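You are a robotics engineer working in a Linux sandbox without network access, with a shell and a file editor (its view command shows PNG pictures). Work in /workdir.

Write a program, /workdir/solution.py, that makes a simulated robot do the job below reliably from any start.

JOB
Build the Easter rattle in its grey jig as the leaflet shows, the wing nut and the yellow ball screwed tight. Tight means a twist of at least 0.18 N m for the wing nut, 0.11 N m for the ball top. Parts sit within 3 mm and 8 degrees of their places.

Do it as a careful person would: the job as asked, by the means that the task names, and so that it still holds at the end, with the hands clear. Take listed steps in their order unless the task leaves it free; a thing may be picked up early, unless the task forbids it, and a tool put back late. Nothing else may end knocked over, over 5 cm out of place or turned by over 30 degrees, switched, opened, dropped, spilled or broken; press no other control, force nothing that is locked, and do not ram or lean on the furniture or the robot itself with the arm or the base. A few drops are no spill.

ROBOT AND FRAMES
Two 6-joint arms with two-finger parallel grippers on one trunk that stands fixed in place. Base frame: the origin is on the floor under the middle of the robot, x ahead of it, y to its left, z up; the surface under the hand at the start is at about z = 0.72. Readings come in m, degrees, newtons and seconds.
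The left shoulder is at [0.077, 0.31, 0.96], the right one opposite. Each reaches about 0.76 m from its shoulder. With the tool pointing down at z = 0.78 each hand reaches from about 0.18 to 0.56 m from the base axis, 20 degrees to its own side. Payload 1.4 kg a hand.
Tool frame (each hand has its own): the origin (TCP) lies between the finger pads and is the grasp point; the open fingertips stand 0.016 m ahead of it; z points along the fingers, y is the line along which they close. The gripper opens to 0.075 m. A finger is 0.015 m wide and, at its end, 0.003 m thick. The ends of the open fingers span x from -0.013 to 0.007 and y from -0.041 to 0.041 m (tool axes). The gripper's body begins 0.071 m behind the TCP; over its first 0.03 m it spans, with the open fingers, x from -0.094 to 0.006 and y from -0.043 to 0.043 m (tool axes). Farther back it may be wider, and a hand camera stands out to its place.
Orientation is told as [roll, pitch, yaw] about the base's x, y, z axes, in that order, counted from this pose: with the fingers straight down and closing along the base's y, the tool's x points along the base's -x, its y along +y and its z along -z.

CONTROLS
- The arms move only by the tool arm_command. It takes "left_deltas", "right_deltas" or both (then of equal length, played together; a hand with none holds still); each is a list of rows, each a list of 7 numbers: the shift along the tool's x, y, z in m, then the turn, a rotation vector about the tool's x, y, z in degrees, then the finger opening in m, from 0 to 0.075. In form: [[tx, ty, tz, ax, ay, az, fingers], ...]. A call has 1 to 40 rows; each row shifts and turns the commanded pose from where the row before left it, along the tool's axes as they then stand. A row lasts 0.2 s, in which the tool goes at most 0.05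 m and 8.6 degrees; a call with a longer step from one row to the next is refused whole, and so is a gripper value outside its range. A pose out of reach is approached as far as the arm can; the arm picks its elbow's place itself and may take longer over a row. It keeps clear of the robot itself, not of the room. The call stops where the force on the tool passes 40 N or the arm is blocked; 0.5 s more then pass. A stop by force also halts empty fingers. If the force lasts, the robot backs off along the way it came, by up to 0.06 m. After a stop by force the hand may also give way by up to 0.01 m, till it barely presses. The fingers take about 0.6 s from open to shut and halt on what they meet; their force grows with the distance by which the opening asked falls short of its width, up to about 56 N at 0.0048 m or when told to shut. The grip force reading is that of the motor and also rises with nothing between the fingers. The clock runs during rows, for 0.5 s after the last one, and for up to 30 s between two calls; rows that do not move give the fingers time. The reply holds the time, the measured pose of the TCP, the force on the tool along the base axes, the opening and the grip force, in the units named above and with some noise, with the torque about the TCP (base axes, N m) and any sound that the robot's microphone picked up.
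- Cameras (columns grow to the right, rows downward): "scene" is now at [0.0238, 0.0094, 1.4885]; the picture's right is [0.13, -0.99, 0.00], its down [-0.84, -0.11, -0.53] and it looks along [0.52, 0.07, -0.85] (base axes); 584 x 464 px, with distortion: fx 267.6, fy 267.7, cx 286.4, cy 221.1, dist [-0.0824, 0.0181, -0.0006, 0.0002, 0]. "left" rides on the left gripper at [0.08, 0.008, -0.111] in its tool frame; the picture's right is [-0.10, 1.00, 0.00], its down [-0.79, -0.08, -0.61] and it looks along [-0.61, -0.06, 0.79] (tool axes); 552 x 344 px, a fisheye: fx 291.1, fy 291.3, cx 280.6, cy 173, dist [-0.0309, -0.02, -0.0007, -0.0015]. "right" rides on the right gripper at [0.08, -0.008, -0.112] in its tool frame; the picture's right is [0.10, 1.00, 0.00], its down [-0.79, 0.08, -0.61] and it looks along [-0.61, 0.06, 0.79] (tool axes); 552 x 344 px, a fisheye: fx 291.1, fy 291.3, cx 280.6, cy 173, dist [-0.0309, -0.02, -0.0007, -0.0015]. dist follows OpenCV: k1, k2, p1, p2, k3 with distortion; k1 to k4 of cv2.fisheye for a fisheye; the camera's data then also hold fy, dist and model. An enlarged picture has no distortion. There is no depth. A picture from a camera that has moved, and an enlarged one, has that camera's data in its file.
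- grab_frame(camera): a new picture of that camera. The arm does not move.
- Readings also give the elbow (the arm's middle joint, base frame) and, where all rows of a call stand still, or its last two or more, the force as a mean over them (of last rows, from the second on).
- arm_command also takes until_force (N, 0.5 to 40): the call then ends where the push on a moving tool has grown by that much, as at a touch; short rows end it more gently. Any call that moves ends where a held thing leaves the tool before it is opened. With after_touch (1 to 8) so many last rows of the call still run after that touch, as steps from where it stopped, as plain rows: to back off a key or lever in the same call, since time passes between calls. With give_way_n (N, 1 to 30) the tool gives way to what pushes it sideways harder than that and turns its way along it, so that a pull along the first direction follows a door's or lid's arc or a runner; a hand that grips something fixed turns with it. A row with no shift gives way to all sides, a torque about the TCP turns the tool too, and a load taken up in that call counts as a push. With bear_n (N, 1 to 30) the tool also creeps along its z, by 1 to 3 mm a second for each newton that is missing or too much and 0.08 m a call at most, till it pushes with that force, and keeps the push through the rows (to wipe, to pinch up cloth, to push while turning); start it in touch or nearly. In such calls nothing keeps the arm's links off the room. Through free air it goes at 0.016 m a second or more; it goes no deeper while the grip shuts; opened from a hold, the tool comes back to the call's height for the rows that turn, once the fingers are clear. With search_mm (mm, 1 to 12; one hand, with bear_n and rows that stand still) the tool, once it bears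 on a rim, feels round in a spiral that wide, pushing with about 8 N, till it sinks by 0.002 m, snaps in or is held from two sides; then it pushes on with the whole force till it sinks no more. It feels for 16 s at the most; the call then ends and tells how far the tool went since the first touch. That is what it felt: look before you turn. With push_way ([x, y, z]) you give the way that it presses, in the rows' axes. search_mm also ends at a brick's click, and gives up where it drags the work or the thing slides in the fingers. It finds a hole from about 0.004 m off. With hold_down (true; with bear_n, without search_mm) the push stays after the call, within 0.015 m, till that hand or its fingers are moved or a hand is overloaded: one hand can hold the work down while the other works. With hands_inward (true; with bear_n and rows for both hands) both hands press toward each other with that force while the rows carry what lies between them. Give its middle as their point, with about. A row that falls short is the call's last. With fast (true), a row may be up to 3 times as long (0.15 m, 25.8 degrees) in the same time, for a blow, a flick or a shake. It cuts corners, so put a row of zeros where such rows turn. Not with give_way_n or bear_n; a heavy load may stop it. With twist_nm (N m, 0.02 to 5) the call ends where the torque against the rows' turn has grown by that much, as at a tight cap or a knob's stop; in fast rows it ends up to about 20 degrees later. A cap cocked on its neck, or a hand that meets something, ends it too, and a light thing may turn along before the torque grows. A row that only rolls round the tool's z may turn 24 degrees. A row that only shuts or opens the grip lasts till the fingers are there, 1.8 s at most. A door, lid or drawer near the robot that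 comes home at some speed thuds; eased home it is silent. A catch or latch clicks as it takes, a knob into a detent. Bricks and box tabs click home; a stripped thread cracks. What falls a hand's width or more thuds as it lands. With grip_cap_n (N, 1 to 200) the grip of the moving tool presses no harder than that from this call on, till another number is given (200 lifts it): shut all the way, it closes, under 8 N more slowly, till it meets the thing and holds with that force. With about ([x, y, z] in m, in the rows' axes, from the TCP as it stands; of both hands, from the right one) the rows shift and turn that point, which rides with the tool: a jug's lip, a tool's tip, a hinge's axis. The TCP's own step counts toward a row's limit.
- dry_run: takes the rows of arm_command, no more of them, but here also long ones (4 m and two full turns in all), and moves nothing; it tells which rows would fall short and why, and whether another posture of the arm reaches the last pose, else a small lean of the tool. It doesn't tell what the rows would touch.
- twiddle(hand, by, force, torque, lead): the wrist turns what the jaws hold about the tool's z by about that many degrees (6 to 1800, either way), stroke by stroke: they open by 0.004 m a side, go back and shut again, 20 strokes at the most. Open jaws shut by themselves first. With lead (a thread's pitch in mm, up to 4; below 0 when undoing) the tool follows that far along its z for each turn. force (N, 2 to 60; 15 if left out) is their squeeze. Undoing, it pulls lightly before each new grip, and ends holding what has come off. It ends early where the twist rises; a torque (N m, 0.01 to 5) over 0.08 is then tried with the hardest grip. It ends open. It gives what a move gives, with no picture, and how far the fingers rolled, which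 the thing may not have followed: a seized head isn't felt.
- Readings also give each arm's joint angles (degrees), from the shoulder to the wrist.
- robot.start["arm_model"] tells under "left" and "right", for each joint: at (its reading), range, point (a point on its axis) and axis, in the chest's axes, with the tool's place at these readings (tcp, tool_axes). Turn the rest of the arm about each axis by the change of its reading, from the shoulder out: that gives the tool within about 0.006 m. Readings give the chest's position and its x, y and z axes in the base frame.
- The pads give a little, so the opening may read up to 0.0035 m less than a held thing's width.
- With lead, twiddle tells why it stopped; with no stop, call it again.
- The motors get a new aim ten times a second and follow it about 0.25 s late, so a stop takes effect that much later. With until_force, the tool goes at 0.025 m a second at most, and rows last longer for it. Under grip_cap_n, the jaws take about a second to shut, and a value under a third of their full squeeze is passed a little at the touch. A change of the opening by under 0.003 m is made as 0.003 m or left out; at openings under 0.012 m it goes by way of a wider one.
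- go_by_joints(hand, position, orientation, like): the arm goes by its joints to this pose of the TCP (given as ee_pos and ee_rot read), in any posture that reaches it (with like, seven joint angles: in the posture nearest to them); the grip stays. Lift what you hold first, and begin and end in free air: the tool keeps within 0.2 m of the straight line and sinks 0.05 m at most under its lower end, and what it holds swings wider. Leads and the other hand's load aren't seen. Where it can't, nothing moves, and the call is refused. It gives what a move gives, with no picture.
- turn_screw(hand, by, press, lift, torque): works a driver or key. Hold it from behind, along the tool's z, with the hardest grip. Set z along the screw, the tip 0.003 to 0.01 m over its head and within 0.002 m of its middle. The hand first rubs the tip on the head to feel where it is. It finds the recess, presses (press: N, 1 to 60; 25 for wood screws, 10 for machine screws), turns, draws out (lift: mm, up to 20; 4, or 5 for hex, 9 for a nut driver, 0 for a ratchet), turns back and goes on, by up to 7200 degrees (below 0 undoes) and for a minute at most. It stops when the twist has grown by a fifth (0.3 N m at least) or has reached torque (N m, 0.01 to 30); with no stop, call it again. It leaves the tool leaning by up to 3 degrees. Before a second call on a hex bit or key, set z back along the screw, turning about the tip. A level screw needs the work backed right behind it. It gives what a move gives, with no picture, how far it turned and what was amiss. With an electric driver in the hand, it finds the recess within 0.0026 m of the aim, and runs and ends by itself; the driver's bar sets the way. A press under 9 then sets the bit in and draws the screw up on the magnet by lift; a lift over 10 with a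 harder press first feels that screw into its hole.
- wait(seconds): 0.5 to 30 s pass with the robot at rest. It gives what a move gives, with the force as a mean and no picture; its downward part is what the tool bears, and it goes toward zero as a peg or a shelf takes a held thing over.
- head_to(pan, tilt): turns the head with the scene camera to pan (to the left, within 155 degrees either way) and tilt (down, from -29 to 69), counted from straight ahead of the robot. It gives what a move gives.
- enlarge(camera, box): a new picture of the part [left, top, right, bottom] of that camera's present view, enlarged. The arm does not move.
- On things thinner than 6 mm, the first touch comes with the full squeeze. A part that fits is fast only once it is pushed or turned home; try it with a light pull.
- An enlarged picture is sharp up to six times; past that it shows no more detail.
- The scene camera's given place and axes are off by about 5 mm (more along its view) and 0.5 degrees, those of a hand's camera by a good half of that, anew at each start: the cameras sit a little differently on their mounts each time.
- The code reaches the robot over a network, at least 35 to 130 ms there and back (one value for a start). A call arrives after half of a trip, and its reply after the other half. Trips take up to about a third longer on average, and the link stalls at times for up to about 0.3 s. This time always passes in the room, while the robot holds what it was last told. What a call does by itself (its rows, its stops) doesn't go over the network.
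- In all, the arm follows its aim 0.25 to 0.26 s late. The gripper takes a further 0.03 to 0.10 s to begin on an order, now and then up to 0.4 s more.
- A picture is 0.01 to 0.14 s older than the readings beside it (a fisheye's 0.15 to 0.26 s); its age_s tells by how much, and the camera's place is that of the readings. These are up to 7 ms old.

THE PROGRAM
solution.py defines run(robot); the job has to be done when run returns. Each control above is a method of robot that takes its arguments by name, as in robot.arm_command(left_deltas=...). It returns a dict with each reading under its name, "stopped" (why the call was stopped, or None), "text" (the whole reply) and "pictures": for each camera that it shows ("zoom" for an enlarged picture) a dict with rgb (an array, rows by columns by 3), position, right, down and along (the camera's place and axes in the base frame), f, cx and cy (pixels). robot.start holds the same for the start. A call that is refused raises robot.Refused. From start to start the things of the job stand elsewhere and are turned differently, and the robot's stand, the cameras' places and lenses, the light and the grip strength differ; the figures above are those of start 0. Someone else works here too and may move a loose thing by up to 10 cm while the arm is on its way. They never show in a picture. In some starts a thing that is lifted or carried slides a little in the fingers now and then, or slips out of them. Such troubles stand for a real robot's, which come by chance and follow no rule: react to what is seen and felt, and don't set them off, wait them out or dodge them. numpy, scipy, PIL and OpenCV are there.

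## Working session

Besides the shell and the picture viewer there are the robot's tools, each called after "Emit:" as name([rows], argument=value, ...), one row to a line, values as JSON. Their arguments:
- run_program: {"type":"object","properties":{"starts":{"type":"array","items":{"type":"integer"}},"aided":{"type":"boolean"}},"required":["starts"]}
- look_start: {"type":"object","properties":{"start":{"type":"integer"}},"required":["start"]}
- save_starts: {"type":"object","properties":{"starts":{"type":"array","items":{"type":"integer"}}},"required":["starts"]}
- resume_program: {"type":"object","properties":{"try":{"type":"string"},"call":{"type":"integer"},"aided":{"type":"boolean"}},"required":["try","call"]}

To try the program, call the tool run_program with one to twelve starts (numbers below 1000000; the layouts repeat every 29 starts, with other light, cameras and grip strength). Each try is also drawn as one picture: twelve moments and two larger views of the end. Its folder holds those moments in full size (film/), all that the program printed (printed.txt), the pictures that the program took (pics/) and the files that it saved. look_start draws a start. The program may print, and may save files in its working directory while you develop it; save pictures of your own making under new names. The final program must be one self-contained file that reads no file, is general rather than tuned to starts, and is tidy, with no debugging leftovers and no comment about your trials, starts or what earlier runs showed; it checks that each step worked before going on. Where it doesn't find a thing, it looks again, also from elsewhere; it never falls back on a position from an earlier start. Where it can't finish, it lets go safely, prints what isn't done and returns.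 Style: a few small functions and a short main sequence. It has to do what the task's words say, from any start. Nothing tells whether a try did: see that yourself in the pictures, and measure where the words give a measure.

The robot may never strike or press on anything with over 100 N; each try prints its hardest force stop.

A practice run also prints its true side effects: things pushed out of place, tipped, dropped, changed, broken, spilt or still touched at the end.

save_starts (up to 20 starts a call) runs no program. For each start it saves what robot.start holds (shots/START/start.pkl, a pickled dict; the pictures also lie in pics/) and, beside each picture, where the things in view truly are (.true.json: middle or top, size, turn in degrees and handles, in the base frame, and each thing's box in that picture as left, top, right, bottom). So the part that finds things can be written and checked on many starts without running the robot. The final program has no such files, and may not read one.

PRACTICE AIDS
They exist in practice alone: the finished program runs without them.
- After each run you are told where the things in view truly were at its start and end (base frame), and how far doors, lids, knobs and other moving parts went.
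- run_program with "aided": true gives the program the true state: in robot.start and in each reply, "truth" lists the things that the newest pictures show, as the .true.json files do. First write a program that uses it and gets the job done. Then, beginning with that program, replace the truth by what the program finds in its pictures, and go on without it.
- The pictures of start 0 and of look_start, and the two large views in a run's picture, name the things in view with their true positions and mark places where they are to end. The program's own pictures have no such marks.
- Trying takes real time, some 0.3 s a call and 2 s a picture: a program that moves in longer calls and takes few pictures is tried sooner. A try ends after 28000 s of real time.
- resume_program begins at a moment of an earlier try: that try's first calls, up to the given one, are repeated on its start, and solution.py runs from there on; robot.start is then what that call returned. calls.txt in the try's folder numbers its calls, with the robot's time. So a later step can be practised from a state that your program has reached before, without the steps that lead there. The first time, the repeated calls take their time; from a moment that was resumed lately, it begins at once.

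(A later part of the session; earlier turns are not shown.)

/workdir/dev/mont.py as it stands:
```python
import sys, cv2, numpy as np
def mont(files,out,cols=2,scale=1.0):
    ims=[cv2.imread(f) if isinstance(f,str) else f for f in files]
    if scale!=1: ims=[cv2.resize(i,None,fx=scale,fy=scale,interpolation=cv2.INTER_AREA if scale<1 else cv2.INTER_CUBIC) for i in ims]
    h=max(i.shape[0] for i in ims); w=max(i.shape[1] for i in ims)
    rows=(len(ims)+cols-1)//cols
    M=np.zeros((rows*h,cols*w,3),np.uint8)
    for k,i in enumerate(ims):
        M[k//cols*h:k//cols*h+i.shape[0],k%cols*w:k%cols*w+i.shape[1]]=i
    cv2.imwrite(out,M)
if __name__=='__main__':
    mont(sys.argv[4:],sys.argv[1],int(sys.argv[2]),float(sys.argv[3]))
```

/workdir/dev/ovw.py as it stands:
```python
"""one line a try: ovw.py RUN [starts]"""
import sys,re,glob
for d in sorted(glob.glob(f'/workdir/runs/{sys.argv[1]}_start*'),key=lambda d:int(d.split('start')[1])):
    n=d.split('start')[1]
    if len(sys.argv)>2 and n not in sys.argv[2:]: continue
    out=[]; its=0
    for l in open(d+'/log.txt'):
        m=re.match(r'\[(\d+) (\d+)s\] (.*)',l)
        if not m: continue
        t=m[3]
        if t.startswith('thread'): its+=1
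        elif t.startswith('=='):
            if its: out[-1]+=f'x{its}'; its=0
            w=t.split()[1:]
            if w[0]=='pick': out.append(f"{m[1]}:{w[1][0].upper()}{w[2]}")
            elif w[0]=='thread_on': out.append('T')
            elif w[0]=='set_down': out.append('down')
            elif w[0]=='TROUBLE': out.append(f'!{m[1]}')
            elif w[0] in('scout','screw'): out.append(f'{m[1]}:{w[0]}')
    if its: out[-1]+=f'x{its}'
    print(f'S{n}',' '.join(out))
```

Emit:
run_program(starts=[29,35,38,42,40,43,30,32,33,37,39,41], aided=true)

```text
start 29: the program ran to its end; ended at 1779 s after 1545 calls; force stops 0; side effects: none; picture: runs/033_start29/film.png
truly, at the start (base frame, m): rattle handle middle [0.563, -0.235, 0.789], turned -117.0 degrees; plain cheek middle [0.488, 0.42, 0.751], turned -146.0 degrees; cog wheel middle [0.453, 0.203, 0.732], turned -121.0 degrees; slotted end block middle [0.401, 0.065, 0.733], turned -40.0 degrees; wooden reed middle [0.528, -0.324, 0.753], turned -117.0 degrees; painted cheek middle [0.343, 0.388, 0.738], turned -89.0 degrees; wing nut middle [0.573, 0.175, 0.727], turned -139.0 degrees; ball top middle [0.323, 0.212, 0.734], turned 169.0 degrees; cheek rest middle [0.388, 0.389, 0.727], turned -89.0 degrees; rattle parts block middle [0.518, -0.279, 0.735], turned -117.0 degrees
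truly, at the end (base frame, m): rattle handle middle [0.515, 0.12, 0.791], turned -92.0 degrees; plain cheek middle [0.515, 0.041, 0.827], turned -90.0 degrees; cog wheel middle [0.515, 0.12, 0.82], turned -94.0 degrees; slotted end block middle [0.515, -0.029, 0.821], turned -90.0 degrees; wooden reed middle [0.515, 0.038, 0.82], turned -90.0 degrees; painted cheek middle [0.515, 0.042, 0.837], turned -90.0 degrees; wing nut middle [0.515, -0.045, 0.85], turned 164.0 degrees; ball top middle [0.515, 0.12, 0.857], turned 170.0 degrees; rooster body middle [0.437, -0.545, 0.746], turned -90.0 degrees; cheek rest middle [0.389, 0.388, 0.727], turned -90.0 degrees; axle block middle [0.44, -0.69, 0.741], turned -90.0 degrees; cart wheel middle [0.56, -0.47, 0.769], turned -90.0 degrees; cart wheel middle [0.56, -0.535, 0.769], turned -90.0 degrees; linchpin middle [0.56, -0.595, 0.746], turned -90.0 degrees; wheel parts block middle [0.56, -0.585, 0.731], turned -90.0 degrees; linchpin middle [0.56, -0.645, 0.746], turned -90.0 degrees
The rattle is built.
real 5514s cpu 274s

start 35: the program ran to its end; ended at 1905 s after 1504 calls; force stops 0; side effects: none; picture: runs/033_start35/film.png
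truly, at the start (base frame, m): rattle handle middle [0.498, -0.207, 0.789], turned -92.0 degrees; plain cheek middle [0.548, 0.256, 0.751], turned -106.0 degrees; cog wheel middle [0.433, 0.202, 0.732], turned 26.0 degrees; slotted end block middle [0.376, 0.072, 0.733], turned 109.0 degrees; wooden reed middle [0.506, -0.302, 0.753], turned -92.0 degrees; painted cheek middle [0.354, 0.349, 0.738], turned -79.0 degrees; wing nut middle [0.632, -0.001, 0.727], turned -79.0 degrees; ball top middle [0.324, 0.168, 0.734], turned 170.0 degrees; rattle parts block middle [0.477, -0.266, 0.735], turned -92.0 degrees; cheek rest middle [0.398, 0.358, 0.727], turned -79.0 degrees; cart wheel middle [0.56, -0.47, 0.769], turned -90.0 degrees; rooster body middle [0.437, -0.545, 0.746], turned -90.0 degrees; cart wheel middle [0.56, -0.535, 0.769], turned -90.0 degrees
truly, at the end (base frame, m): rattle handle middle [0.515, 0.12, 0.791], turned -92.0 degrees; plain cheek middle [0.515, 0.042, 0.827], turned -90.0 degrees; cog wheel middle [0.515, 0.12, 0.82], turned -3.0 degrees; slotted end block middle [0.515, -0.028, 0.821], turned -90.0 degrees; wooden reed middle [0.514, 0.039, 0.82], turned 91.0 degrees; painted cheek middle [0.515, 0.042, 0.837], turned -90.0 degrees; wing nut middle [0.515, -0.044, 0.85], turned 162.0 degrees; ball top middle [0.515, 0.12, 0.857], turned -165.0 degrees; rooster body middle [0.437, -0.545, 0.746], turned -90.0 degrees; cheek rest middle [0.399, 0.358, 0.727], turned -79.0 degrees; axle block middle [0.44, -0.69, 0.741], turned -90.0 degrees; cart wheel middle [0.56, -0.47, 0.769], turned -90.0 degrees; cart wheel middle [0.56, -0.535, 0.769], turned -90.0 degrees; rattle parts block middle [0.476, -0.266, 0.735], turned -91.0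 degrees; linchpin middle [0.56, -0.595, 0.746], turned -90.0 degrees; wheel parts block middle [0.56, -0.585, 0.731], turned -90.0 degrees
The rattle is built.
real 5643s cpu 299s

start 38: the program ran to its end; ended at 1699 s after 1433 calls; force stops 0; side effects: none; picture: runs/033_start38/film.png
truly, at the start (base frame, m): rattle handle middle [0.409, -0.238, 0.789], turned -96.0 degrees; plain cheek middle [0.559, 0.388, 0.761], turned 111.0 degrees; cog wheel middle [0.347, 0.203, 0.732], turned 3.0 degrees; slotted end block middle [0.391, 0.013, 0.733], turned 117.0 degrees; wooden reed middle [0.409, -0.334, 0.753], turned -96.0 degrees; painted cheek middle [0.494, 0.317, 0.738], turned -72.0 degrees; wing nut middle [0.634, 0.037, 0.727], turned -127.0 degrees; ball top middle [0.556, 0.169, 0.734], turned -33.0 degrees; rattle parts block middle [0.383, -0.296, 0.735], turned -96.0 degrees; cheek rest middle [0.537, 0.331, 0.727], turned -72.0 degrees
truly, at the end (base frame, m): rattle handle middle [0.515, 0.07, 0.791], turned -92.0 degrees; plain cheek middle [0.515, -0.008, 0.827], turned -90.0 degrees; cog wheel middle [0.515, 0.07, 0.82], turned -3.0 degrees; slotted end block middle [0.515, -0.079, 0.821], turned -90.0 degrees; wooden reed middle [0.514, -0.012, 0.82], turned 91.0 degrees; painted cheek middle [0.515, -0.008, 0.837], turned -90.0 degrees; wing nut middle [0.515, -0.094, 0.85], turned 80.0 degrees; ball top middle [0.515, 0.07, 0.857], turned 9.0 degrees; rooster body middle [0.437, -0.595, 0.746], turned -90.0 degrees; rattle parts block middle [0.382, -0.296, 0.735], turned -96.0 degrees; axle block middle [0.44, -0.74, 0.741], turned -90.0 degrees; cart wheel middle [0.56, -0.52, 0.769], turned -90.0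 degrees; cart wheel middle [0.56, -0.585, 0.769], turned -90.0 degrees; linchpin middle [0.56, -0.645, 0.746], turned -90.0 degrees; wheel parts block middle [0.56, -0.635, 0.731], turned -90.0 degrees; cheek rest middle [0.537, 0.331, 0.727], turned -72.0 degrees
The rattle is built.
real 5137s cpu 269s

start 42: the program ran to its end; ended at 1793 s after 1511 calls; force stops 0; side effects: none; picture: runs/033_start42/film.png
truly, at the start (base frame, m): rattle handle middle [0.295, -0.379, 0.789], turned -107.0 degrees; plain cheek middle [0.721, -0.124, 0.761], turned 14.0 degrees; cog wheel middle [0.493, -0.161, 0.732], turned -151.0 degrees; slotted end block middle [0.477, -0.433, 0.733], turned -122.0 degrees; wooden reed middle [0.277, -0.473, 0.753], turned -107.0 degrees; painted cheek middle [0.664, -0.012, 0.738], turned -129.0 degrees; wing nut middle [0.527, -0.35, 0.727], turned 104.0 degrees; ball top middle [0.362, -0.216, 0.734], turned 89.0 degrees; rattle parts block middle [0.259, -0.431, 0.735], turned -107.0 degrees; cart wheel middle [0.205, -0.658, 0.769], turned -135.0 degrees; rooster body middle [0.065, -0.623, 0.746], turned -135.0 degrees; cart wheel middle [0.159, -0.704, 0.769], turned -135.0 degrees; candelabrum leaflet middle [0.595, -0.581, 0.853], turned 45.0 degrees
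truly, at the end (base frame, m): rattle handle middle [0.59, -0.209, 0.791], turned 43.0 degrees; plain cheek middle [0.535, -0.264, 0.827], turned -135.0 degrees; cog wheel middle [0.59, -0.209, 0.82], turned -139.0 degrees; slotted end block middle [0.485, -0.313, 0.821], turned -136.0 degrees; wooden reed middle [0.533, -0.266, 0.82], turned 44.0 degrees; painted cheek middle [0.535, -0.263, 0.837], turned -135.0 degrees; wing nut middle [0.474, -0.324, 0.85], turned -168.0 degrees; ball top middle [0.59, -0.209, 0.857], turned -30.0 degrees; cart wheel middle [0.205, -0.658, 0.769], turned -135.0 degrees; rooster body middle [0.065, -0.623, 0.746], turned -135.0 degrees; cart wheel middle [0.159, -0.704, 0.769], turned -135.0 degrees; rattle parts block middle [0.258, -0.431, 0.735], turned -107.0 degrees; wheel parts block middle [0.124, -0.739, 0.731], turned -135.0 degrees; linchpin middle [0.081, -0.781, 0.746], turned -135.0 degrees; axle block middle [-0.035, -0.728, 0.741], turned -135.0 degrees; drawbar grip middle [0.046, -0.817, 0.755], turned -135.0 degrees
The rattle is built.
real 5255s cpu 305s

start 40: the program ran to its end; ended at 1866 s after 1524 calls; force stops 0; side effects: none; picture: runs/033_start40/film.png
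truly, at the start (base frame, m): rattle handle middle [0.497, -0.067, 0.789], turned -81.0 degrees; plain cheek middle [0.616, 0.296, 0.751], turned -179.0 degrees; cog wheel middle [0.362, 0.169, 0.732], turned 96.0 degrees; slotted end block middle [0.44, 0.141, 0.733], turned 163.0 degrees; wooden reed middle [0.522, -0.159, 0.753], turned -81.0 degrees; painted cheek middle [0.397, 0.48, 0.738], turned -75.0 degrees; wing nut middle [0.511, 0.025, 0.727], turned 76.0 degrees; ball top middle [0.39, 0.31, 0.734], turned -95.0 degrees; rattle parts block middle [0.487, -0.13, 0.735], turned -81.0 degrees
truly, at the end (base frame, m): rattle handle middle [0.565, 0.22, 0.791], turned -2.0 degrees; plain cheek middle [0.565, 0.142, 0.827], turned -90.0 degrees; cog wheel middle [0.565, 0.22, 0.82], turned 87.0 degrees; slotted end block middle [0.564, 0.072, 0.821], turned -90.0 degrees; wooden reed middle [0.565, 0.141, 0.82], turned -91.0 degrees; painted cheek middle [0.565, 0.142, 0.837], turned -90.0 degrees; wing nut middle [0.564, 0.056, 0.85], turned -163.0 degrees; ball top middle [0.565, 0.22, 0.857], turned -103.0 degrees; rooster body middle [0.487, -0.445, 0.746], turned -90.0 degrees; cheek rest middle [0.44, 0.492, 0.727], turned -75.0 degrees; axle block middle [0.49, -0.59, 0.741], turned -90.0 degrees; cart wheel middle [0.61, -0.435, 0.769], turned -90.0 degrees; linchpin middle [0.61, -0.495, 0.746], turned -90.0 degrees; linchpin middle [0.61, -0.545, 0.746], turned -90.0 degrees; cart wheel middle [0.61, -0.37, 0.769], turned -90.0 degrees; drawbar grip middle [0.61, -0.595, 0.755], turned -90.0 degrees
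Trouble: no grasp turns the nut
The rattle is built.
real 5512s cpu 316s

start 43: the program ran to its end; ended at 1605 s after 1176 calls; force stops 0; side effects: none; picture: runs/033_start43/film.png
truly, at the start (base frame, m): rattle handle middle [0.452, -0.165, 0.789], turned -76.0 degrees; plain cheek middle [0.592, 0.289, 0.76], turned -107.0 degrees; cog wheel middle [0.417, 0.309, 0.732], turned -11.0 degrees; slotted end block middle [0.388, 0.054, 0.733], turned -139.0 degrees; wooden reed middle [0.486, -0.255, 0.753], turned -76.0 degrees; painted cheek middle [0.502, 0.382, 0.738], turned -96.0 degrees; wing nut middle [0.426, 0.181, 0.727], turned 21.0 degrees; ball top middle [0.575, -0.154, 0.734], turned 29.0 degrees; rooster body middle [0.437, -0.495, 0.746], turned -90.0 degrees; axle block middle [0.44, -0.64, 0.741], turned -90.0 degrees; cart wheel middle [0.56, -0.42, 0.769], turned -90.0 degrees; cart wheel middle [0.56, -0.485, 0.769], turned -90.0 degrees; rattle parts block middle [0.448, -0.228, 0.735], turned -76.0 degrees; linchpin middle [0.56, -0.545, 0.746], turned -90.0 degrees; wheel parts block middle [0.56, -0.535, 0.731], turned -90.0 degrees; linchpin middle [0.56, -0.595, 0.746], turned -90.0 degrees
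truly, at the end (base frame, m): rattle handle middle [0.515, 0.17, 0.791], turned -90.0 degrees; plain cheek middle [0.515, 0.092, 0.827], turned -90.0 degrees; cog wheel middle [0.399, 0.487, 0.732], turned -176.0 degrees; slotted end block middle [0.388, 0.054, 0.733], turned -139.0 degrees; wooden reed middle [0.485, -0.254, 0.753], turned -76.0 degrees; painted cheek middle [0.502, 0.382, 0.738], turned -96.0 degrees; wing nut middle [0.426, 0.181, 0.727], turned 21.0 degrees; ball top middle [0.575, -0.154, 0.734], turned 29.0 degrees; rooster body middle [0.437, -0.495, 0.746], turned -90.0 degrees; axle block middle [0.44, -0.64, 0.741], turned -90.0 degrees; cart wheel middle [0.56, -0.485, 0.769], turned -90.0 degrees; cart wheel middle [0.56, -0.42, 0.769], turned -90.0 degrees; linchpin middle [0.56, -0.545, 0.746], turned -90.0 degrees; linchpin middle [0.56, -0.595, 0.746], turned -90.0 degrees; wheel parts block middle [0.56, -0.535, 0.731], turned -90.0 degrees; rattle parts block middle [0.448, -0.228, 0.735], turned -76.0 degrees
Trouble: the cog does not go into its place
Trouble: the cog does not go into its place
Trouble: the cog does not go into its place
Trouble: the cog does not go into its place
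Not done: cog, block, reed, painted, nut, ball
real 4267s cpu 398s

start 30: the program ran to its end; ended at 1554 s after 1433 calls; force stops 0; side effects: none; picture: runs/033_start30/film.png
truly, at the start (base frame, m): rattle handle middle [0.45, -0.111, 0.789], turned -94.0 degrees; plain cheek middle [0.476, 0.573, 0.752], turned -39.0 degrees; cog wheel middle [0.326, 0.294, 0.732], turned 19.0 degrees; slotted end block middle [0.574, 0.335, 0.733], turned -2.0 degrees; wooden reed middle [0.454, -0.207, 0.753], turned -94.0 degrees; painted cheek middle [0.339, 0.488, 0.738], turned -90.0 degrees; wing nut middle [0.391, 0.17, 0.727], turned 177.0 degrees; ball top middle [0.535, -0.128, 0.734], turned -17.0 degrees; rattle parts block middle [0.426, -0.17, 0.735], turned -94.0 degrees; cheek rest middle [0.384, 0.488, 0.727], turned -90.0 degrees
truly, at the end (base frame, m): rattle handle middle [0.515, 0.22, 0.791], turned -92.0 degrees; plain cheek middle [0.515, 0.142, 0.827], turned -90.0 degrees; cog wheel middle [0.515, 0.22, 0.82], turned -3.0 degrees; slotted end block middle [0.516, 0.072, 0.821], turned -90.0 degrees; wooden reed middle [0.516, 0.139, 0.82], turned -90.0 degrees; painted cheek middle [0.515, 0.142, 0.837], turned -90.0 degrees; wing nut middle [0.515, 0.056, 0.85], turned -73.0 degrees; ball top middle [0.515, 0.22, 0.857], turned 71.0 degrees; rooster body middle [0.437, -0.445, 0.746], turned -90.0 degrees; axle block middle [0.44, -0.59, 0.741], turned -90.0 degrees; cheek rest middle [0.384, 0.488, 0.727], turned -90.0 degrees; cart wheel middle [0.56, -0.435, 0.769], turned -90.0 degrees; linchpin middle [0.56, -0.495, 0.746], turned -90.0 degrees; linchpin middle [0.56, -0.545, 0.746], turned -90.0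 degrees; cart wheel middle [0.56, -0.37, 0.769], turned -90.0 degrees; drawbar grip middle [0.56, -0.595, 0.755], turned -90.0 degrees
The rattle is built.
real 5238s cpu 271s

start 32: the program ran to its end; ended at 725 s after 680 calls; force stops 0; side effects: none; picture: runs/033_start32/film.png
truly, at the start (base frame, m): rattle handle middle [0.478, -0.137, 0.789], turned -98.0 degrees; plain cheek middle [0.608, 0.489, 0.756], turned -5.0 degrees; cog wheel middle [0.452, -0.032, 0.732], turned 155.0 degrees; slotted end block middle [0.576, -0.135, 0.733], turned -135.0 degrees; wooden reed middle [0.474, -0.233, 0.753], turned -98.0 degrees; painted cheek middle [0.464, 0.487, 0.738], turned -105.0 degrees; wing nut middle [0.399, 0.284, 0.727], turned -45.0 degrees; ball top middle [0.433, 0.074, 0.734], turned 53.0 degrees; rooster body middle [0.487, -0.495, 0.746], turned -90.0 degrees; axle block middle [0.49, -0.64, 0.741], turned -90.0 degrees; cart wheel middle [0.61, -0.485, 0.769], turned -90.0 degrees; cart wheel middle [0.61, -0.42, 0.769], turned -90.0 degrees; rattle parts block middle [0.449, -0.194, 0.735], turned -98.0 degrees; linchpin middle [0.61, -0.545, 0.746], turned -90.0 degrees; wheel parts block middle [0.61, -0.535, 0.731], turned -90.0 degrees; linchpin middle [0.61, -0.595, 0.746], turned -90.0 degrees
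truly, at the end (base frame, m): rattle handle middle [0.565, 0.17, 0.791], turned -90.0 degrees; plain cheek middle [0.565, 0.092, 0.827], turned -90.0 degrees; cog wheel middle [0.565, 0.17, 0.821], turned 178.0 degrees; slotted end block middle [0.564, 0.022, 0.821], turned -90.0 degrees; wooden reed middle [0.564, 0.091, 0.82], turned -90.0 degrees; painted cheek middle [0.565, 0.092, 0.837], turned -90.0 degrees; wing nut middle [0.564, 0.006, 0.856], turned -120.0 degrees; ball top middle [0.433, 0.074, 0.734], turned 53.0 degrees; rooster body middle [0.487, -0.495, 0.746], turned -90.0 degrees; axle block middle [0.49, -0.64, 0.741], turned -90.0 degrees; cheek rest middle [0.508, 0.476, 0.727], turned -105.0 degrees; cart wheel middle [0.61, -0.485, 0.769], turned -90.0 degrees; rattle parts block middle [0.449, -0.193, 0.735], turned -98.0 degrees; cart wheel middle [0.61, -0.42, 0.769], turned -90.0 degrees; linchpin middle [0.61, -0.545, 0.746], turned -90.0 degrees
Trouble: no grasp turns the nut
Trouble: no grasp turns the nut
Trouble: no grasp turns the nut
Trouble: no grasp turns the nut
Not done: nut, ball
real 1972s cpu 179s

start 33: the program ran to its end; ended at 1677 s after 1463 calls; force stops 0; side effects: none; picture: runs/033_start33/film.png
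truly, at the start (base frame, m): rattle handle middle [0.465, -0.165, 0.789], turned -92.0 degrees; plain cheek middle [0.525, 0.354, 0.761], turned 78.0 degrees; cog wheel middle [0.622, 0.232, 0.732], turned 86.0 degrees; slotted end block middle [0.61, 0.161, 0.733], turned 23.0 degrees; wooden reed middle [0.471, -0.26, 0.753], turned -92.0 degrees; painted cheek middle [0.455, 0.416, 0.738], turned -111.0 degrees; wing nut middle [0.381, 0.171, 0.727], turned -48.0 degrees; ball top middle [0.381, 0.066, 0.734], turned -148.0 degrees; rattle parts block middle [0.443, -0.224, 0.735], turned -92.0 degrees; cheek rest middle [0.497, 0.4, 0.727], turned -111.0 degrees
truly, at the end (base frame, m): rattle handle middle [0.515, 0.12, 0.791], turned -92.0 degrees; plain cheek middle [0.515, 0.043, 0.827], turned -90.0 degrees; cog wheel middle [0.515, 0.12, 0.82], turned -3.0 degrees; slotted end block middle [0.515, -0.028, 0.821], turned -91.0 degrees; wooden reed middle [0.515, 0.04, 0.82], turned -90.0 degrees; painted cheek middle [0.515, 0.042, 0.837], turned -90.0 degrees; wing nut middle [0.515, -0.043, 0.85], turned 50.0 degrees; ball top middle [0.515, 0.12, 0.857], turned -119.0 degrees; rooster body middle [0.437, -0.545, 0.746], turned -90.0 degrees; axle block middle [0.44, -0.69, 0.741], turned -90.0 degrees; cart wheel middle [0.56, -0.535, 0.769], turned -90.0 degrees; cart wheel middle [0.56, -0.47, 0.769], turned -90.0 degrees; cheek rest middle [0.497, 0.4, 0.727], turned -111.0 degrees; linchpin middle [0.56, -0.595, 0.746], turned -90.0 degrees; wheel parts block middle [0.56, -0.585, 0.731], turned -90.0 degrees; rattle parts block middle [0.442, -0.224, 0.735], turned -92.0 degrees
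The rattle is built.
real 5131s cpu 277s

start 37: the program ran to its end; ended at 711 s after 683 calls; force stops 0; side effects: none; picture: runs/033_start37/film.png
truly, at the start (base frame, m): rattle handle middle [0.494, -0.077, 0.789], turned -92.0 degrees; plain cheek middle [0.535, 0.491, 0.751], turned 1.0 degrees; cog wheel middle [0.521, 0.354, 0.732], turned -26.0 degrees; slotted end block middle [0.414, 0.267, 0.733], turned -87.0 degrees; wooden reed middle [0.501, -0.173, 0.753], turned -92.0 degrees; painted cheek middle [0.392, 0.506, 0.738], turned -93.0 degrees; wing nut middle [0.439, 0.2, 0.727], turned -159.0 degrees; ball top middle [0.666, 0.14, 0.734], turned -133.0 degrees; rattle parts block middle [0.472, -0.137, 0.735], turned -92.0 degrees; cheek rest middle [0.437, 0.504, 0.727], turned -93.0 degrees
truly, at the end (base frame, m): rattle handle middle [0.565, 0.219, 0.791], turned -90.0 degrees; plain cheek middle [0.565, 0.141, 0.827], turned -90.0 degrees; cog wheel middle [0.565, 0.219, 0.821], turned 0.0 degrees; slotted end block middle [0.566, 0.071, 0.821], turned -90.0 degrees; wooden reed middle [0.565, 0.139, 0.82], turned -90.0 degrees; painted cheek middle [0.566, 0.141, 0.837], turned -90.0 degrees; wing nut middle [0.565, 0.055, 0.856], turned 60.0 degrees; ball top middle [0.435, 0.096, 0.734], turned -118.0 degrees; rooster body middle [0.487, -0.445, 0.746], turned -90.0 degrees; cheek rest middle [0.437, 0.504, 0.727], turned -93.0 degrees; axle block middle [0.49, -0.59, 0.741], turned -90.0 degrees; cart wheel middle [0.61, -0.435, 0.769], turned -90.0 degrees; linchpin middle [0.61, -0.495, 0.746], turned -90.0 degrees; linchpin middle [0.61, -0.545, 0.746], turned -90.0 degrees
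Trouble: no grasp turns the nut
Trouble: no grasp turns the nut
Trouble: no grasp turns the nut
Trouble: no grasp turns the nut
Not done: nut, ball
real 2054s cpu 201s

start 39: the program ran to its end; ended at 1623 s after 1435 calls; force stops 0; side effects: none; picture: runs/033_start39/film.png
truly, at the start (base frame, m): rattle handle middle [0.547, -0.271, 0.789], turned -115.0 degrees; plain cheek middle [0.562, 0.418, 0.755], turned -106.0 degrees; cog wheel middle [0.418, 0.163, 0.732], turned -64.0 degrees; slotted end block middle [0.384, -0.093, 0.733], turned -10.0 degrees; wooden reed middle [0.515, -0.361, 0.753], turned -115.0 degrees; painted cheek middle [0.433, 0.351, 0.738], turned -81.0 degrees; wing nut middle [0.603, 0.117, 0.727], turned -127.0 degrees; ball top middle [0.421, -0.01, 0.734], turned -132.0 degrees; rattle parts block middle [0.503, -0.316, 0.735], turned -115.0 degrees
truly, at the end (base frame, m): rattle handle middle [0.515, 0.07, 0.791], turned -92.0 degrees; plain cheek middle [0.515, -0.008, 0.827], turned -90.0 degrees; cog wheel middle [0.515, 0.07, 0.82], turned -93.0 degrees; slotted end block middle [0.515, -0.078, 0.821], turned -90.0 degrees; wooden reed middle [0.515, -0.011, 0.82], turned -90.0 degrees; painted cheek middle [0.515, -0.008, 0.837], turned -90.0 degrees; wing nut middle [0.515, -0.094, 0.85], turned 10.0 degrees; ball top middle [0.515, 0.07, 0.857], turned -60.0 degrees; rooster body middle [0.437, -0.595, 0.746], turned -90.0 degrees; cheek rest middle [0.478, 0.358, 0.727], turned -81.0 degrees; axle block middle [0.44, -0.74, 0.741], turned -90.0 degrees; cart wheel middle [0.56, -0.52, 0.769], turned -90.0 degrees; cart wheel middle [0.56, -0.585, 0.769], turned -90.0 degrees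; rattle parts block middle [0.502, -0.316, 0.735], turned -115.0 degrees; linchpin middle [0.56, -0.645, 0.746], turned -90.0 degrees; wheel parts block middle [0.56, -0.635, 0.731], turned -90.0 degrees
The rattle is built.
real 5191s cpu 273s

start 41: the program ran to its end; ended at 1740 s after 1540 calls; force stops 0; side effects: none; picture: runs/033_start41/film.png
truly, at the start (base frame, m): rattle handle middle [0.415, -0.135, 0.789], turned -58.0 degrees; plain cheek middle [0.592, 0.109, 0.752], turned -117.0 degrees; cog wheel middle [0.429, 0.034, 0.732], turned 23.0 degrees; slotted end block middle [0.325, 0.305, 0.733], turned 25.0 degrees; wooden reed middle [0.474, -0.21, 0.753], turned -58.0 degrees; painted cheek middle [0.48, 0.403, 0.738], turned -119.0 degrees; wing nut middle [0.374, 0.158, 0.727], turned 138.0 degrees; ball top middle [0.61, -0.133, 0.734], turned -85.0 degrees; rattle parts block middle [0.43, -0.197, 0.735], turned -58.0 degrees; cheek rest middle [0.519, 0.382, 0.727], turned -119.0 degrees; cart wheel middle [0.56, -0.47, 0.769], turned -90.0 degrees; rooster body middle [0.437, -0.545, 0.746], turned -90.0 degrees
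truly, at the end (base frame, m): rattle handle middle [0.515, 0.12, 0.791], turned -92.0 degrees; plain cheek middle [0.515, 0.042, 0.827], turned -90.0 degrees; cog wheel middle [0.515, 0.12, 0.82], turned 88.0 degrees; slotted end block middle [0.514, -0.028, 0.821], turned -90.0 degrees; wooden reed middle [0.515, 0.039, 0.82], turned 89.0 degrees; painted cheek middle [0.514, 0.042, 0.837], turned -90.0 degrees; wing nut middle [0.515, -0.044, 0.85], turned -1.0 degrees; ball top middle [0.515, 0.12, 0.857], turned -139.0 degrees; rooster body middle [0.437, -0.545, 0.746], turned -90.0 degrees; axle block middle [0.44, -0.69, 0.741], turned -90.0 degrees; cart wheel middle [0.56, -0.47, 0.769], turned -90.0 degrees; cart wheel middle [0.56, -0.535, 0.769], turned -90.0 degrees; linchpin middle [0.56, -0.595, 0.746], turned -90.0 degrees; rattle parts block middle [0.429, -0.197, 0.735], turned -58.0 degrees; wheel parts block middle [0.56, -0.585, 0.731], turned -90.0 degrees; linchpin middle [0.56, -0.645, 0.746], turned -90.0 degrees
Trouble: the left arm was stopped: stopped in row 7 (left hand): the held thing left the tool; the commanded pose is now the measured one
The rattle is built.
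real 5221s cpu 277s
```

```bash
cd /workdir/dev; export PYTHONPATH=.:$PYTHONPATH OMP_NUM_THREADS=1 OPENBLAS_NUM_THREADS=1; python ovw.py 033; grep -n "^\[.*thread cog\|inspect\|TROUBLE\|== " ../runs/033_start43/log.txt | cut -c1-220 | head -70
```

```text
S29 16:scout 16:scout 16:scout 16:scout 16:scout 16:scout 16:scout 16:scout 16:Lnut down 42:scout 46:Rhandle Tx25 152:Lplain down 188:Lplain Tx16 268:Lcog Tx22 364:Lblock Tx17 441:Rreed 448:Rreed down 482:Lreed Tx14 558:Lpainted Tx15 631:Lnut down 656:scout 660:Rnut Tx7 715:screw 1220:Lball Tx5 1263:screw
S30 16:scout 16:scout 16:scout 16:scout 16:scout 16:scout 16:scout 16:scout 16:Lhandle Tx18 96:Lplain down 126:Lplain Tx23 225:Lcog Tx27 331:Lblock Tx18 414:Lreed Tx18 499:Lpainted Tx14 565:Lnut down 590:Lnut Tx6 634:screw 1128:Lball Tx7 1178:screw
S32 13:scout 13:scout 13:scout 13:scout 13:scout 13:scout 13:scout 13:scout 13:Lhandle Tx21 106:Lplain Tx17 184:Lcog Tx19 273:Rblock Tx18 362:Rreed down 392:Lreed Tx16 474:Lpainted down 502:Lpainted Tx7 554:Lnut down 582:Lnut Tx10 643:screw !643 654:screw !654 662:screw !662 670:screw !670
S33 16:scout 16:scout 16:scout 16:scout 16:scout 16:scout 16:scout 16:scout 16:Rhandle Tx21 108:Lplain Tx18 196:Lcog Tx25 301:Lblock down 330:Rblock 339:scout 346:Rblock Tx20 435:Rreed Tx11 499:Lpainted down 527:Lpainted Tx15 605:Lnut down 633:Rnut Tx9 694:screw 1162:Lball Tx7 1212:screw
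S35 16:scout 16:scout 16:scout 16:scout 16:scout 16:scout 16:scout 16:scout 16:Lnut 20:Rhandle Tx23 121:Lnut down 150:scout 154:Lplain Tx12 221:Lcog Tx25 324:Lblock down 349:Rblock Tx22 447:Rreed Tx10 509:Lpainted Tx11 572:Lnut 586:scout 594:Lnut down 622:Lnut 626:Lnut down 650:scout 654:Lnut Tx10 711:screw 1158:Lball Tx11 1226:screw
S37 16:scout 16:scout 16:scout 16:scout 16:scout 16:scout 16:scout 16:scout 16:Lball down 44:Lhandle Tx26 147:Lplain Tx19 231:Lcog Tx24 333:Lblock Tx20 422:Lreed Tx15 500:Lpainted Tx13 569:Lnut down 593:Lnut Tx9 646:screw !646 657:screw !657 665:screw !665 673:screw !673
S38 16:scout 16:scout 16:scout 16:scout 16:scout 16:scout 16:scout 16:scout 16:Rhandle Tx24 114:Lplain down 142:Lplain Tx14 213:Lcog Tx21 304:Rblock down 335:Rblock Tx23 431:Rreed Tx16 507:Lpainted Tx13 575:Lnut 582:Lnut down 610:Rnut Tx8 665:screw 1126:Lball Tx7 1177:screw
S39 16:scout 16:scout 16:scout 16:scout 16:scout 16:scout 16:scout 16:scout 16:Rhandle Tx21 105:Lplain down 136:Lplain Tx14 208:Lcog Tx21 300:Rblock Tx24 403:Rreed Tx11 465:Lpainted Tx13 540:Lnut down 564:Lnut Tx7 611:screw 1105:Lball Tx6 1153:screw
S40 16:scout 16:scout 16:scout 16:scout 16:scout 16:scout 16:scout 16:scout 16:Lhandle Tx22 110:Lplain down 137:Lplain Tx13 206:Lcog Tx24 304:Lblock Tx14 376:Lreed Tx17 461:Lpainted 478:scout 482:Lpainted Tx15 558:Rnut down 587:Lnut 603:scout 607:Lnut 620:scout 624:Lnut down 649:scout 657:Lnut Tx8 720:screw !720 731:screw 1168:Lball Tx12 1234:screw
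S41 16:scout 16:scout 16:scout 16:scout 16:scout 16:scout 16:scout 16:scout 16:Lhandle Tx20 109:Lplain down 138:Lplain Tx14 211:Lcog Tx26 318:Lblock down 345:Rblock Tx17 427:Rreed Tx20 522:Lpainted !540 551:Lpainted down 576:Lpainted Tx13 650:Lnut down 676:Lnut Tx6 722:screw 1204:Rball Tx7 1258:screw
S42 16:scout 16:scout 16:scout 16:scout 16:scout 16:scout 16:scout 32:scout 32:Rnut down 62:Rhandle Tx19 149:Rplain down 199:Rplain down 229:Rplain Tx27 336:Rcog Tx27 444:Rblock Tx27 552:Rreed Tx19 637:Rpainted Tx16 710:Rnut down 734:Rnut 738:Rnut down 762:scout 767:Rnut Tx9 819:screw 1240:Rball Tx5 1283:screw
S43 16:scout 16:scout 16:scout 16:scout 16:scout 16:scout 16:scout 16:scout 16:Lhandle Tx23 116:Lplain down 145:Lplain Tx18 229:Lcog 235:scout 243:Lcog Tx60 !453 down 478:Lcog Tx60 !684 down 708:Lcog Tx60 !918 down 944:Lcog Tx60 !1150 down
1:[0 0s] == survey
19:[16 13s] == scout handle
20:[16 13s] == scout plain
21:[16 13s] == scout cog
22:[16 13s] == scout block
23:[16 13s] == scout reed
24:[16 13s] == scout painted
25:[16 13s] == scout nut
26:[16 13s] == scout ball
27:[16 13s] == plan handle True
28:[16 13s] == pick left handle 401
46:[32 71s] == thread_on left 
154:[116 137s] inspect handle 1.1 1.0 [-0.3 -0.4 -1.  -0.3 -0.3 -0.6] true [0.515, 0.17, 0.791] -89.0 0
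157:[116 137s] == plan plain True
158:[116 137s] == pick left plain 1218
175:[131 159s] == set_down left
191:[145 182s] == plan plain True
192:[145 182s] == pick left plain 1130
210:[161 204s] == thread_on left 
297:[229 256s] inspect plain 0.3 0.8 [ 0.  -0.7 -0.1  0.2 -0.1 -0.1] true [0.515, 0.092, 0.827] -90.0 0
300:[229 256s] == plan cog True
301:[229 256s] == pick left cog 177
308:[235 269s] == scout cog 
318:[243 291s] == plan cog True
319:[243 291s] == pick left cog 399
338:[261 325s] == thread_on left 
349:[271 337s] thread cog 53.5 1.6 51.0 0 [ 1.   1.2 53.5 -0.1 -0.2 -0.2] [0. 0. 0. 0. 0. 0.] true [0.516, 0.172, 0.873] -45.0 0
353:[274 339s] thread cog 51.3 1.3 51.0 1 [-0.9  0.8 51.3 -0.   0.3 -0.1] [-0.6 -0.7  0.   0.   0.   0. ] true [0.514, 0.171, 0.871] -45.0 0
357:[277 341s] thread cog 51.4 1.3 51.0 2 [-0.9  0.8 51.4 -0.   0.4 -0. ] [-0.  -1.2  0.   0.   0.   0. ] true [0.514, 0.171, 0.871] -45.0 0
361:[280 343s] thread cog 51.0 0.6 51.0 3 [-0.5 -0.3 51.  -0.   0.1  0. ] [ 0.5 -1.6  0.   0.   0.   0. ] true [0.514, 0.17, 0.871] -45.0 0
365:[283 345s] thread cog 49.2 1.1 47.0 0 [ 0.9 -0.5 49.2 -0.1 -0.  -0.2] [ 0.8 -1.5  0.   0.   0.   0. ] true [0.516, 0.17, 0.869] -45.0 0
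369:[286 347s] thread cog 49.2 1.1 47.0 1 [ 0.9 -0.5 49.2 -0.2 -0.  -0.2] [ 0.3 -1.2  0.   0.   0.   0. ] true [0.516, 0.17, 0.869] -45.0 0
373:[289 350s] thread cog 46.3 1.6 47.0 2 [-1.5  0.1 46.3 -0.1  0.4  0.3] [-0.3 -0.9  0.   0.   0.   0. ] true [0.513, 0.17, 0.866] -45.0 0
377:[292 352s] thread cog 46.5 1.2 47.0 3 [-1.2  0.1 46.5 -0.1  0.4 -0. ] [ 0.6 -1.   0.   0.   0.   0. ] true [0.514, 0.17, 0.866] -45.0 0
381:[295 354s] thread cog 45.0 1.4 42.5 0 [ 0.7 -0.9 45.  -0.2  0.1 -0.5] [ 1.3 -1.   0.   0.   0.   0. ] true [0.515, 0.169, 0.865] -45.0 0
385:[298 356s] thread cog 40.8 1.0 40.5 0 [-0.3 -0.8 40.8 -0.3  0.2  0.2] [ 0.5 -0.1  0.   0.   0.   0. ] true [0.514, 0.169, 0.86] -45.0 0
389:[301 359s] thread cog 37.9 0.8 36.8 0 [-0.7  0.2 37.9 -0.1  0.2  0.1] [0.5 0.4 0.  0.  0.  0. ] true [0.514, 0.17, 0.858] -45.0 0
393:[304 361s] thread cog 37.1 0.7 33.9 0 [ 0.6 -0.2 37.1 -0.1  0.   0.2] [0.8 0.2 0.  0.  0.  0. ] true [0.515, 0.17, 0.857] -45.0 0
397:[307 363s] thread cog 33.4 0.7 31.9 0 [-0.6  0.1 33.4 -0.1  0.2  0. ] [0.2 0.2 0.  0.  0.  0. ] true [0.515, 0.17, 0.853] -45.0 0
401:[310 365s] thread cog 32.6 0.6 29.4 0 [ 0.6 -0.2 32.6 -0.2 -0.   0. ] [0.5 0.1 0.  0.  0.  0. ] true [0.515, 0.17, 0.852] -45.0 0
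405:[313 367s] thread cog 29.4 0.4 27.4 0 [-0.2  0.1 29.4 -0.2  0.1  0.3] [0.  0.2 0.  0.  0.  0. ] true [0.515, 0.17, 0.849] -45.0 0
409:[316 369s] thread cog 28.8 0.3 25.4 0 [-0.2  0.  28.8 -0.3  0.   0.4] [0.2 0.1 0.  0.  0.  0. ] true [0.515, 0.17, 0.848] -45.0 0
413:[319 371s] thread cog 26.1 0.8 23.4 0 [ 0.2  0.8 26.1 -0.1  0.  -0.1] [0.2 0.1 0.  0.  0.  0. ] true [0.515, 0.171, 0.846] -45.0 1
417:[322 374s] thread cog 26.2 0.9 21.4 0 [ 0.5  0.7 26.2 -0.2 -0.3  0.1] [ 0.1 -0.4  0.   0.   0.   0. ] true [0.516, 0.171, 0.846] -45.0 1
421:[325 376s] thread cog 26.3 0.8 19.4 0 [ 0.5  0.6 26.3 -0.2 -0.2  0. ] [-0.3 -0.7  0.   0.   0.   0. ] true [0.516, 0.17, 0.846] -45.0 1
425:[328 384s] thread cog 26.2 1.5 18.4 1 [ 0.2 -1.3 26.2 -0.3 -0.5 -0.4] [-0.5 -0.9  0.   0.   0.   0. ] true [0.516, 0.168, 0.846] -45.0 1
430:[332 392s] thread cog 26.0 0.5 17.4 2 [ 0.1 -0.3 26.  -0.6 -0.6  0. ] [-0.4  0.2  0.   0.   0.   0. ] true [0.516, 0.169, 0.845] -45.0 1
434:[335 401s] thread cog 25.9 0.5 16.4 3 [ 0.2 -0.3 25.9 -0.6 -0.4 -0.2] [-0.4  0.3  0.   0.   0.   0. ] true [0.516, 0.169, 0.845] -45.0 1
438:[338 408s] thread cog 26.0 0.6 15.9 4 [ 0.  -0.4 26.  -0.6 -0.4 -0.3] [-0.4  0.4  0.   0.   0.   0. ] true [0.516, 0.169, 0.845] -45.0 1
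442:[341 417s] thread cog 26.1 0.6 16.0 5 [ 0.2 -0.4 26.1 -0.5 -0.6  0.1] [-0.3  0.5  0.   0.   0.   0. ] true [0.516, 0.169, 0.845] -45.0 1
446:[344 419s] thread cog 33.7 1.7 34.1 0 [-1.6  0.3 33.7 -0.2  0.2  0.1] [-0.  0.  0.  0.  0.  0.] true [0.514, 0.17, 0.852] -45.0 1
450:[347 422s] thread cog 32.5 0.4 29.7 0 [ 0.3 -0.1 32.5 -0.3 -0.1 -0.1] [ 1.  -0.2  0.   0.   0.   0. ] true [0.515, 0.17, 0.852] -45.0 1
454:[350 424s] thread cog 29.6 0.2 27.7 0 [-0.1  0.  29.6 -0.3  0.1  0.2] [ 0.5 -0.1  0.   0.   0.   0. ] true [0.515, 0.17, 0.849] -45.0 1
458:[353 426s] thread cog 28.9 0.7 25.6 0 [ 0.6  0.  28.9 -0.4  0.   0.1] [ 0.4 -0.1  0.   0.   0.   0. ] true [0.515, 0.17, 0.848] -45.0 1
463:[357 428s] thread cog 26.3 0.3 23.6 0 [-0.2 -0.2 26.3 -0.3  0.1  0.1] [-0.1 -0.   0.   0.   0.   0. ] true [0.515, 0.17, 0.845] -45.0 1
467:[360 430s] thread cog 26.1 0.5 21.6 0 [ 0.2 -0.3 26.1 -0.4 -0.1  0.1] [0.1 0.1 0.  0.  0.  0. ] true [0.516, 0.169, 0.845] -45.0 1
471:[363 433s] thread cog 26.0 0.6 19.6 0 [ 0.4 -0.3 26.  -0.5 -0.2  0.2] [-0.1  0.3  0.   0.   0.   0. ] true [0.516, 0.169, 0.845] -45.0 1
475:[366 440s] thread cog 26.5 1.0 18.6 1 [ 0.7 -0.5 26.5 -0.2 -0.6 -0.1] [-0.3  0.4  0.   0.   0.   0. ] true [0.516, 0.169, 0.846] -45.0 2
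479:[369 448s] thread cog 26.1 0.6 17.6 2 [-0.1 -0.4 26.1 -0.3 -0.5 -0.4] [-0.6  0.6  0.   0.   0.   0. ] true [0.516, 0.169, 0.845] -45.0 2
483:[372 456s] thread cog 26.0 0.4 16.6 3 [ 0.1 -0.3 26.  -0.6 -0.5 -0. ] [-0.4  0.6  0.   0.   0.   0. ] true [0.516, 0.169, 0.845] -45.0 2
487:[375 464s] thread cog 26.1 0.5 16.0 4 [ 0.  -0.3 26.1 -0.8 -0.6  0.2] [-0.3  0.6  0.   0.   0.   0. ] true [0.516, 0.169, 0.845] -45.0 2
491:[378 472s] thread cog 26.3 0.6 16.1 5 [-0.1 -0.4 26.3 -0.5 -0.4 -0.3] [-0.3  0.6  0.   0.   0.   0. ] true [0.516, 0.169, 0.845] -45.0 2
495:[381 474s] thread cog 34.7 0.7 34.3 0 [-0.7 -0.1 34.7 -0.2  0.2 -0.1] [-0.  0.  0.  0.  0.  0.] true [0.515, 0.17, 0.853] -45.0 1
499:[384 476s] thread cog 32.3 0.4 30.7 0 [ 0.2 -0.2 32.3 -0.2 -0.  -0.3] [0.4 0.  0.  0.  0.  0. ] true [0.515, 0.169, 0.851] -45.0 1
503:[387 478s] thread cog 30.7 0.6 28.3 0 [ 0.5 -0.1 30.7 -0.3 -0.  -0.3] [0.2 0.1 0.  0.  0.  0. ] true [0.515, 0.169, 0.85] -45.0 1
507:[390 480s] thread cog 28.5 0.7 26.3 0 [-0.5  0.  28.5 -0.2  0.1 -0.5] [-0.2  0.2  0.   0.   0.   0. ] true [0.514, 0.17, 0.847] -45.0 1
511:[393 482s] thread cog 26.9 0.5 24.3 0 [-0.3 -0.3 26.9 -0.4  0.1  0.2] [0.2 0.1 0.  0.  0.  0. ] true [0.514, 0.169, 0.846] -45.0 1
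515:[396 485s] thread cog 26.4 0.4 22.3 0 [ 0.2 -0.1 26.4 -0.2 -0.1  0.4] [0.3 0.2 0.  0.  0.  0. ] true [0.515, 0.17, 0.845] -45.0 1
519:[399 486s] thread cog 26.3 0.9 20.3 0 [ 0.5 -0.4 26.3 -0.3 -0.3  0.5] [0.1 0.2 0.  0.  0.  0. ] true [0.516, 0.169, 0.845] -45.0 2
523:[402 494s] thread cog 26.5 1.1 19.3 1 [ 0.6 -0.7 26.5 -0.2 -0.5 -0.4] [-0.2  0.4  0.   0.   0.   0. ] true [0.516, 0.169, 0.846] -45.0 2
```

```bash
cd /workdir/dev; export PYTHONPATH=.:$PYTHONPATH OMP_NUM_THREADS=1 OPENBLAS_NUM_THREADS=1; cat ck.py; sed -n 301,338p ../runs/033_start43/log.txt | grep -v " at \[" | cut -c1-250; ls ../runs/033_start43/ov | awk '$1>"0228" && $1<"0275"' | tr '\n' ' '; cd ../runs/033_start43/ov; python /workdir/dev/mont.py /tmp/a.png 4 0.7 $(ls | awk '$1>"0230" && $1<"0270"' | head -8)
```

```text
import wrap,glob,sys,pickle
from wrap import *
class R0: start=None; Refused=Exception
def load(run,n):
    wrap.RB=Counted(R0()); wrap.LOG=open('/dev/null','w')
    return U(open(glob.glob(f'/workdir/runs/{run}*')[0]+f'/ck/{n}.pkl','rb')).load()
def cks(run): return sorted(int(f.split('/')[-1][:-4]) for f in glob.glob(f'/workdir/runs/{run}*/ck/*.pkl'))
if __name__=='__main__':
  for run in sys.argv[1:]:
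    for n in cks(run):
        w,x=load(run,n)
        for a in w.arms.values():
            if abs(a.read[1,3])<0.45: print(n,a.name[0],'tool-read',np.r_[(a.tool-a.read)[:3,3]*1000,np.degrees(rotvec(a.tool[:3,:3]@a.read[:3,:3].T))],'off',np.degrees(a.errors[:6]),'give',np.degrees(a.errors[7:11]),'base',a.errors[12:15]*1000,round(np.degrees(a.errors[15]),1),'cam',md(twist(inv(a.mount)@a.camera.local)),'jig',w.things['jig'].T[:3,3]*1000)
def lk(run,n):
    """state before look n, the arm, and the view"""
    wrap.RB=Counted(R0()); wrap.LOG=open('/dev/null','w')
    w,side,jpg,f,c=U(open(glob.glob(f'/workdir/runs/{run}*')[0]+f'/lk/{n}.pkl','rb')).load()
    a=w.arms[side]; return w,a,View([dict(rgb=cv2.imdecode(np.frombuffer(jpg,np.uint8),1),f=f,cx=c[0],cy=c[1])],a.camera)
[229 256s] == pick left cog 177
[233 267s]   round fingers 0.66 0.1/0.0; painted 0.83 2.4/0.3; cog 0.77 0.3/0.2; rest 0.76 0.5/0.2
[235 269s]   look f835 fingers 0.68 0.3/0.3; cog! 0.00 0.1/0.0
[235 269s] == scout cog 
[243 291s]   round fingers 0.71 6.0/0.3; painted 0.72 14.2/2.3; jig 0.72 1.7/0.6; rest 0.65 0.5/0.2; block 0.89 1.0/0.3
[243 291s] search cog 37.3 [0. 0. 1.]
[243 291s] CHECKPOINT 243 step
[243 291s] == plan cog True
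[243 291s] == pick left cog 399
[252 314s]   round fingers 0.68 0.0/0.0; painted 0.85 1.3/0.2; cog 0.67 2.5/0.5; rest 0.73 0.3/0.1; jig 0.65 3.0/0.7
[254 316s]   look f834 fingers 0.72 0.3/0.2; cog 0.80 1.2/0.2
[256 318s]   look f779 fingers 0.79 0.2/0.2; cog 0.75 1.0/0.1
[261 325s]   look f739 cog 0.67 0.6/0.1
[261 325s] CHECKPOINT 261 picked
[261 325s] == thread_on left 
0228.jpg 0229.jpg 0233.jpg 0235.jpg 0243.jpg 0252.jpg 0254.jpg 0256.jpg 0261.jpg 0265.jpg 0267.jpg 0268.jpg 0270.jpg 0271.jpg 0273.jpg 0274.jpg 
```

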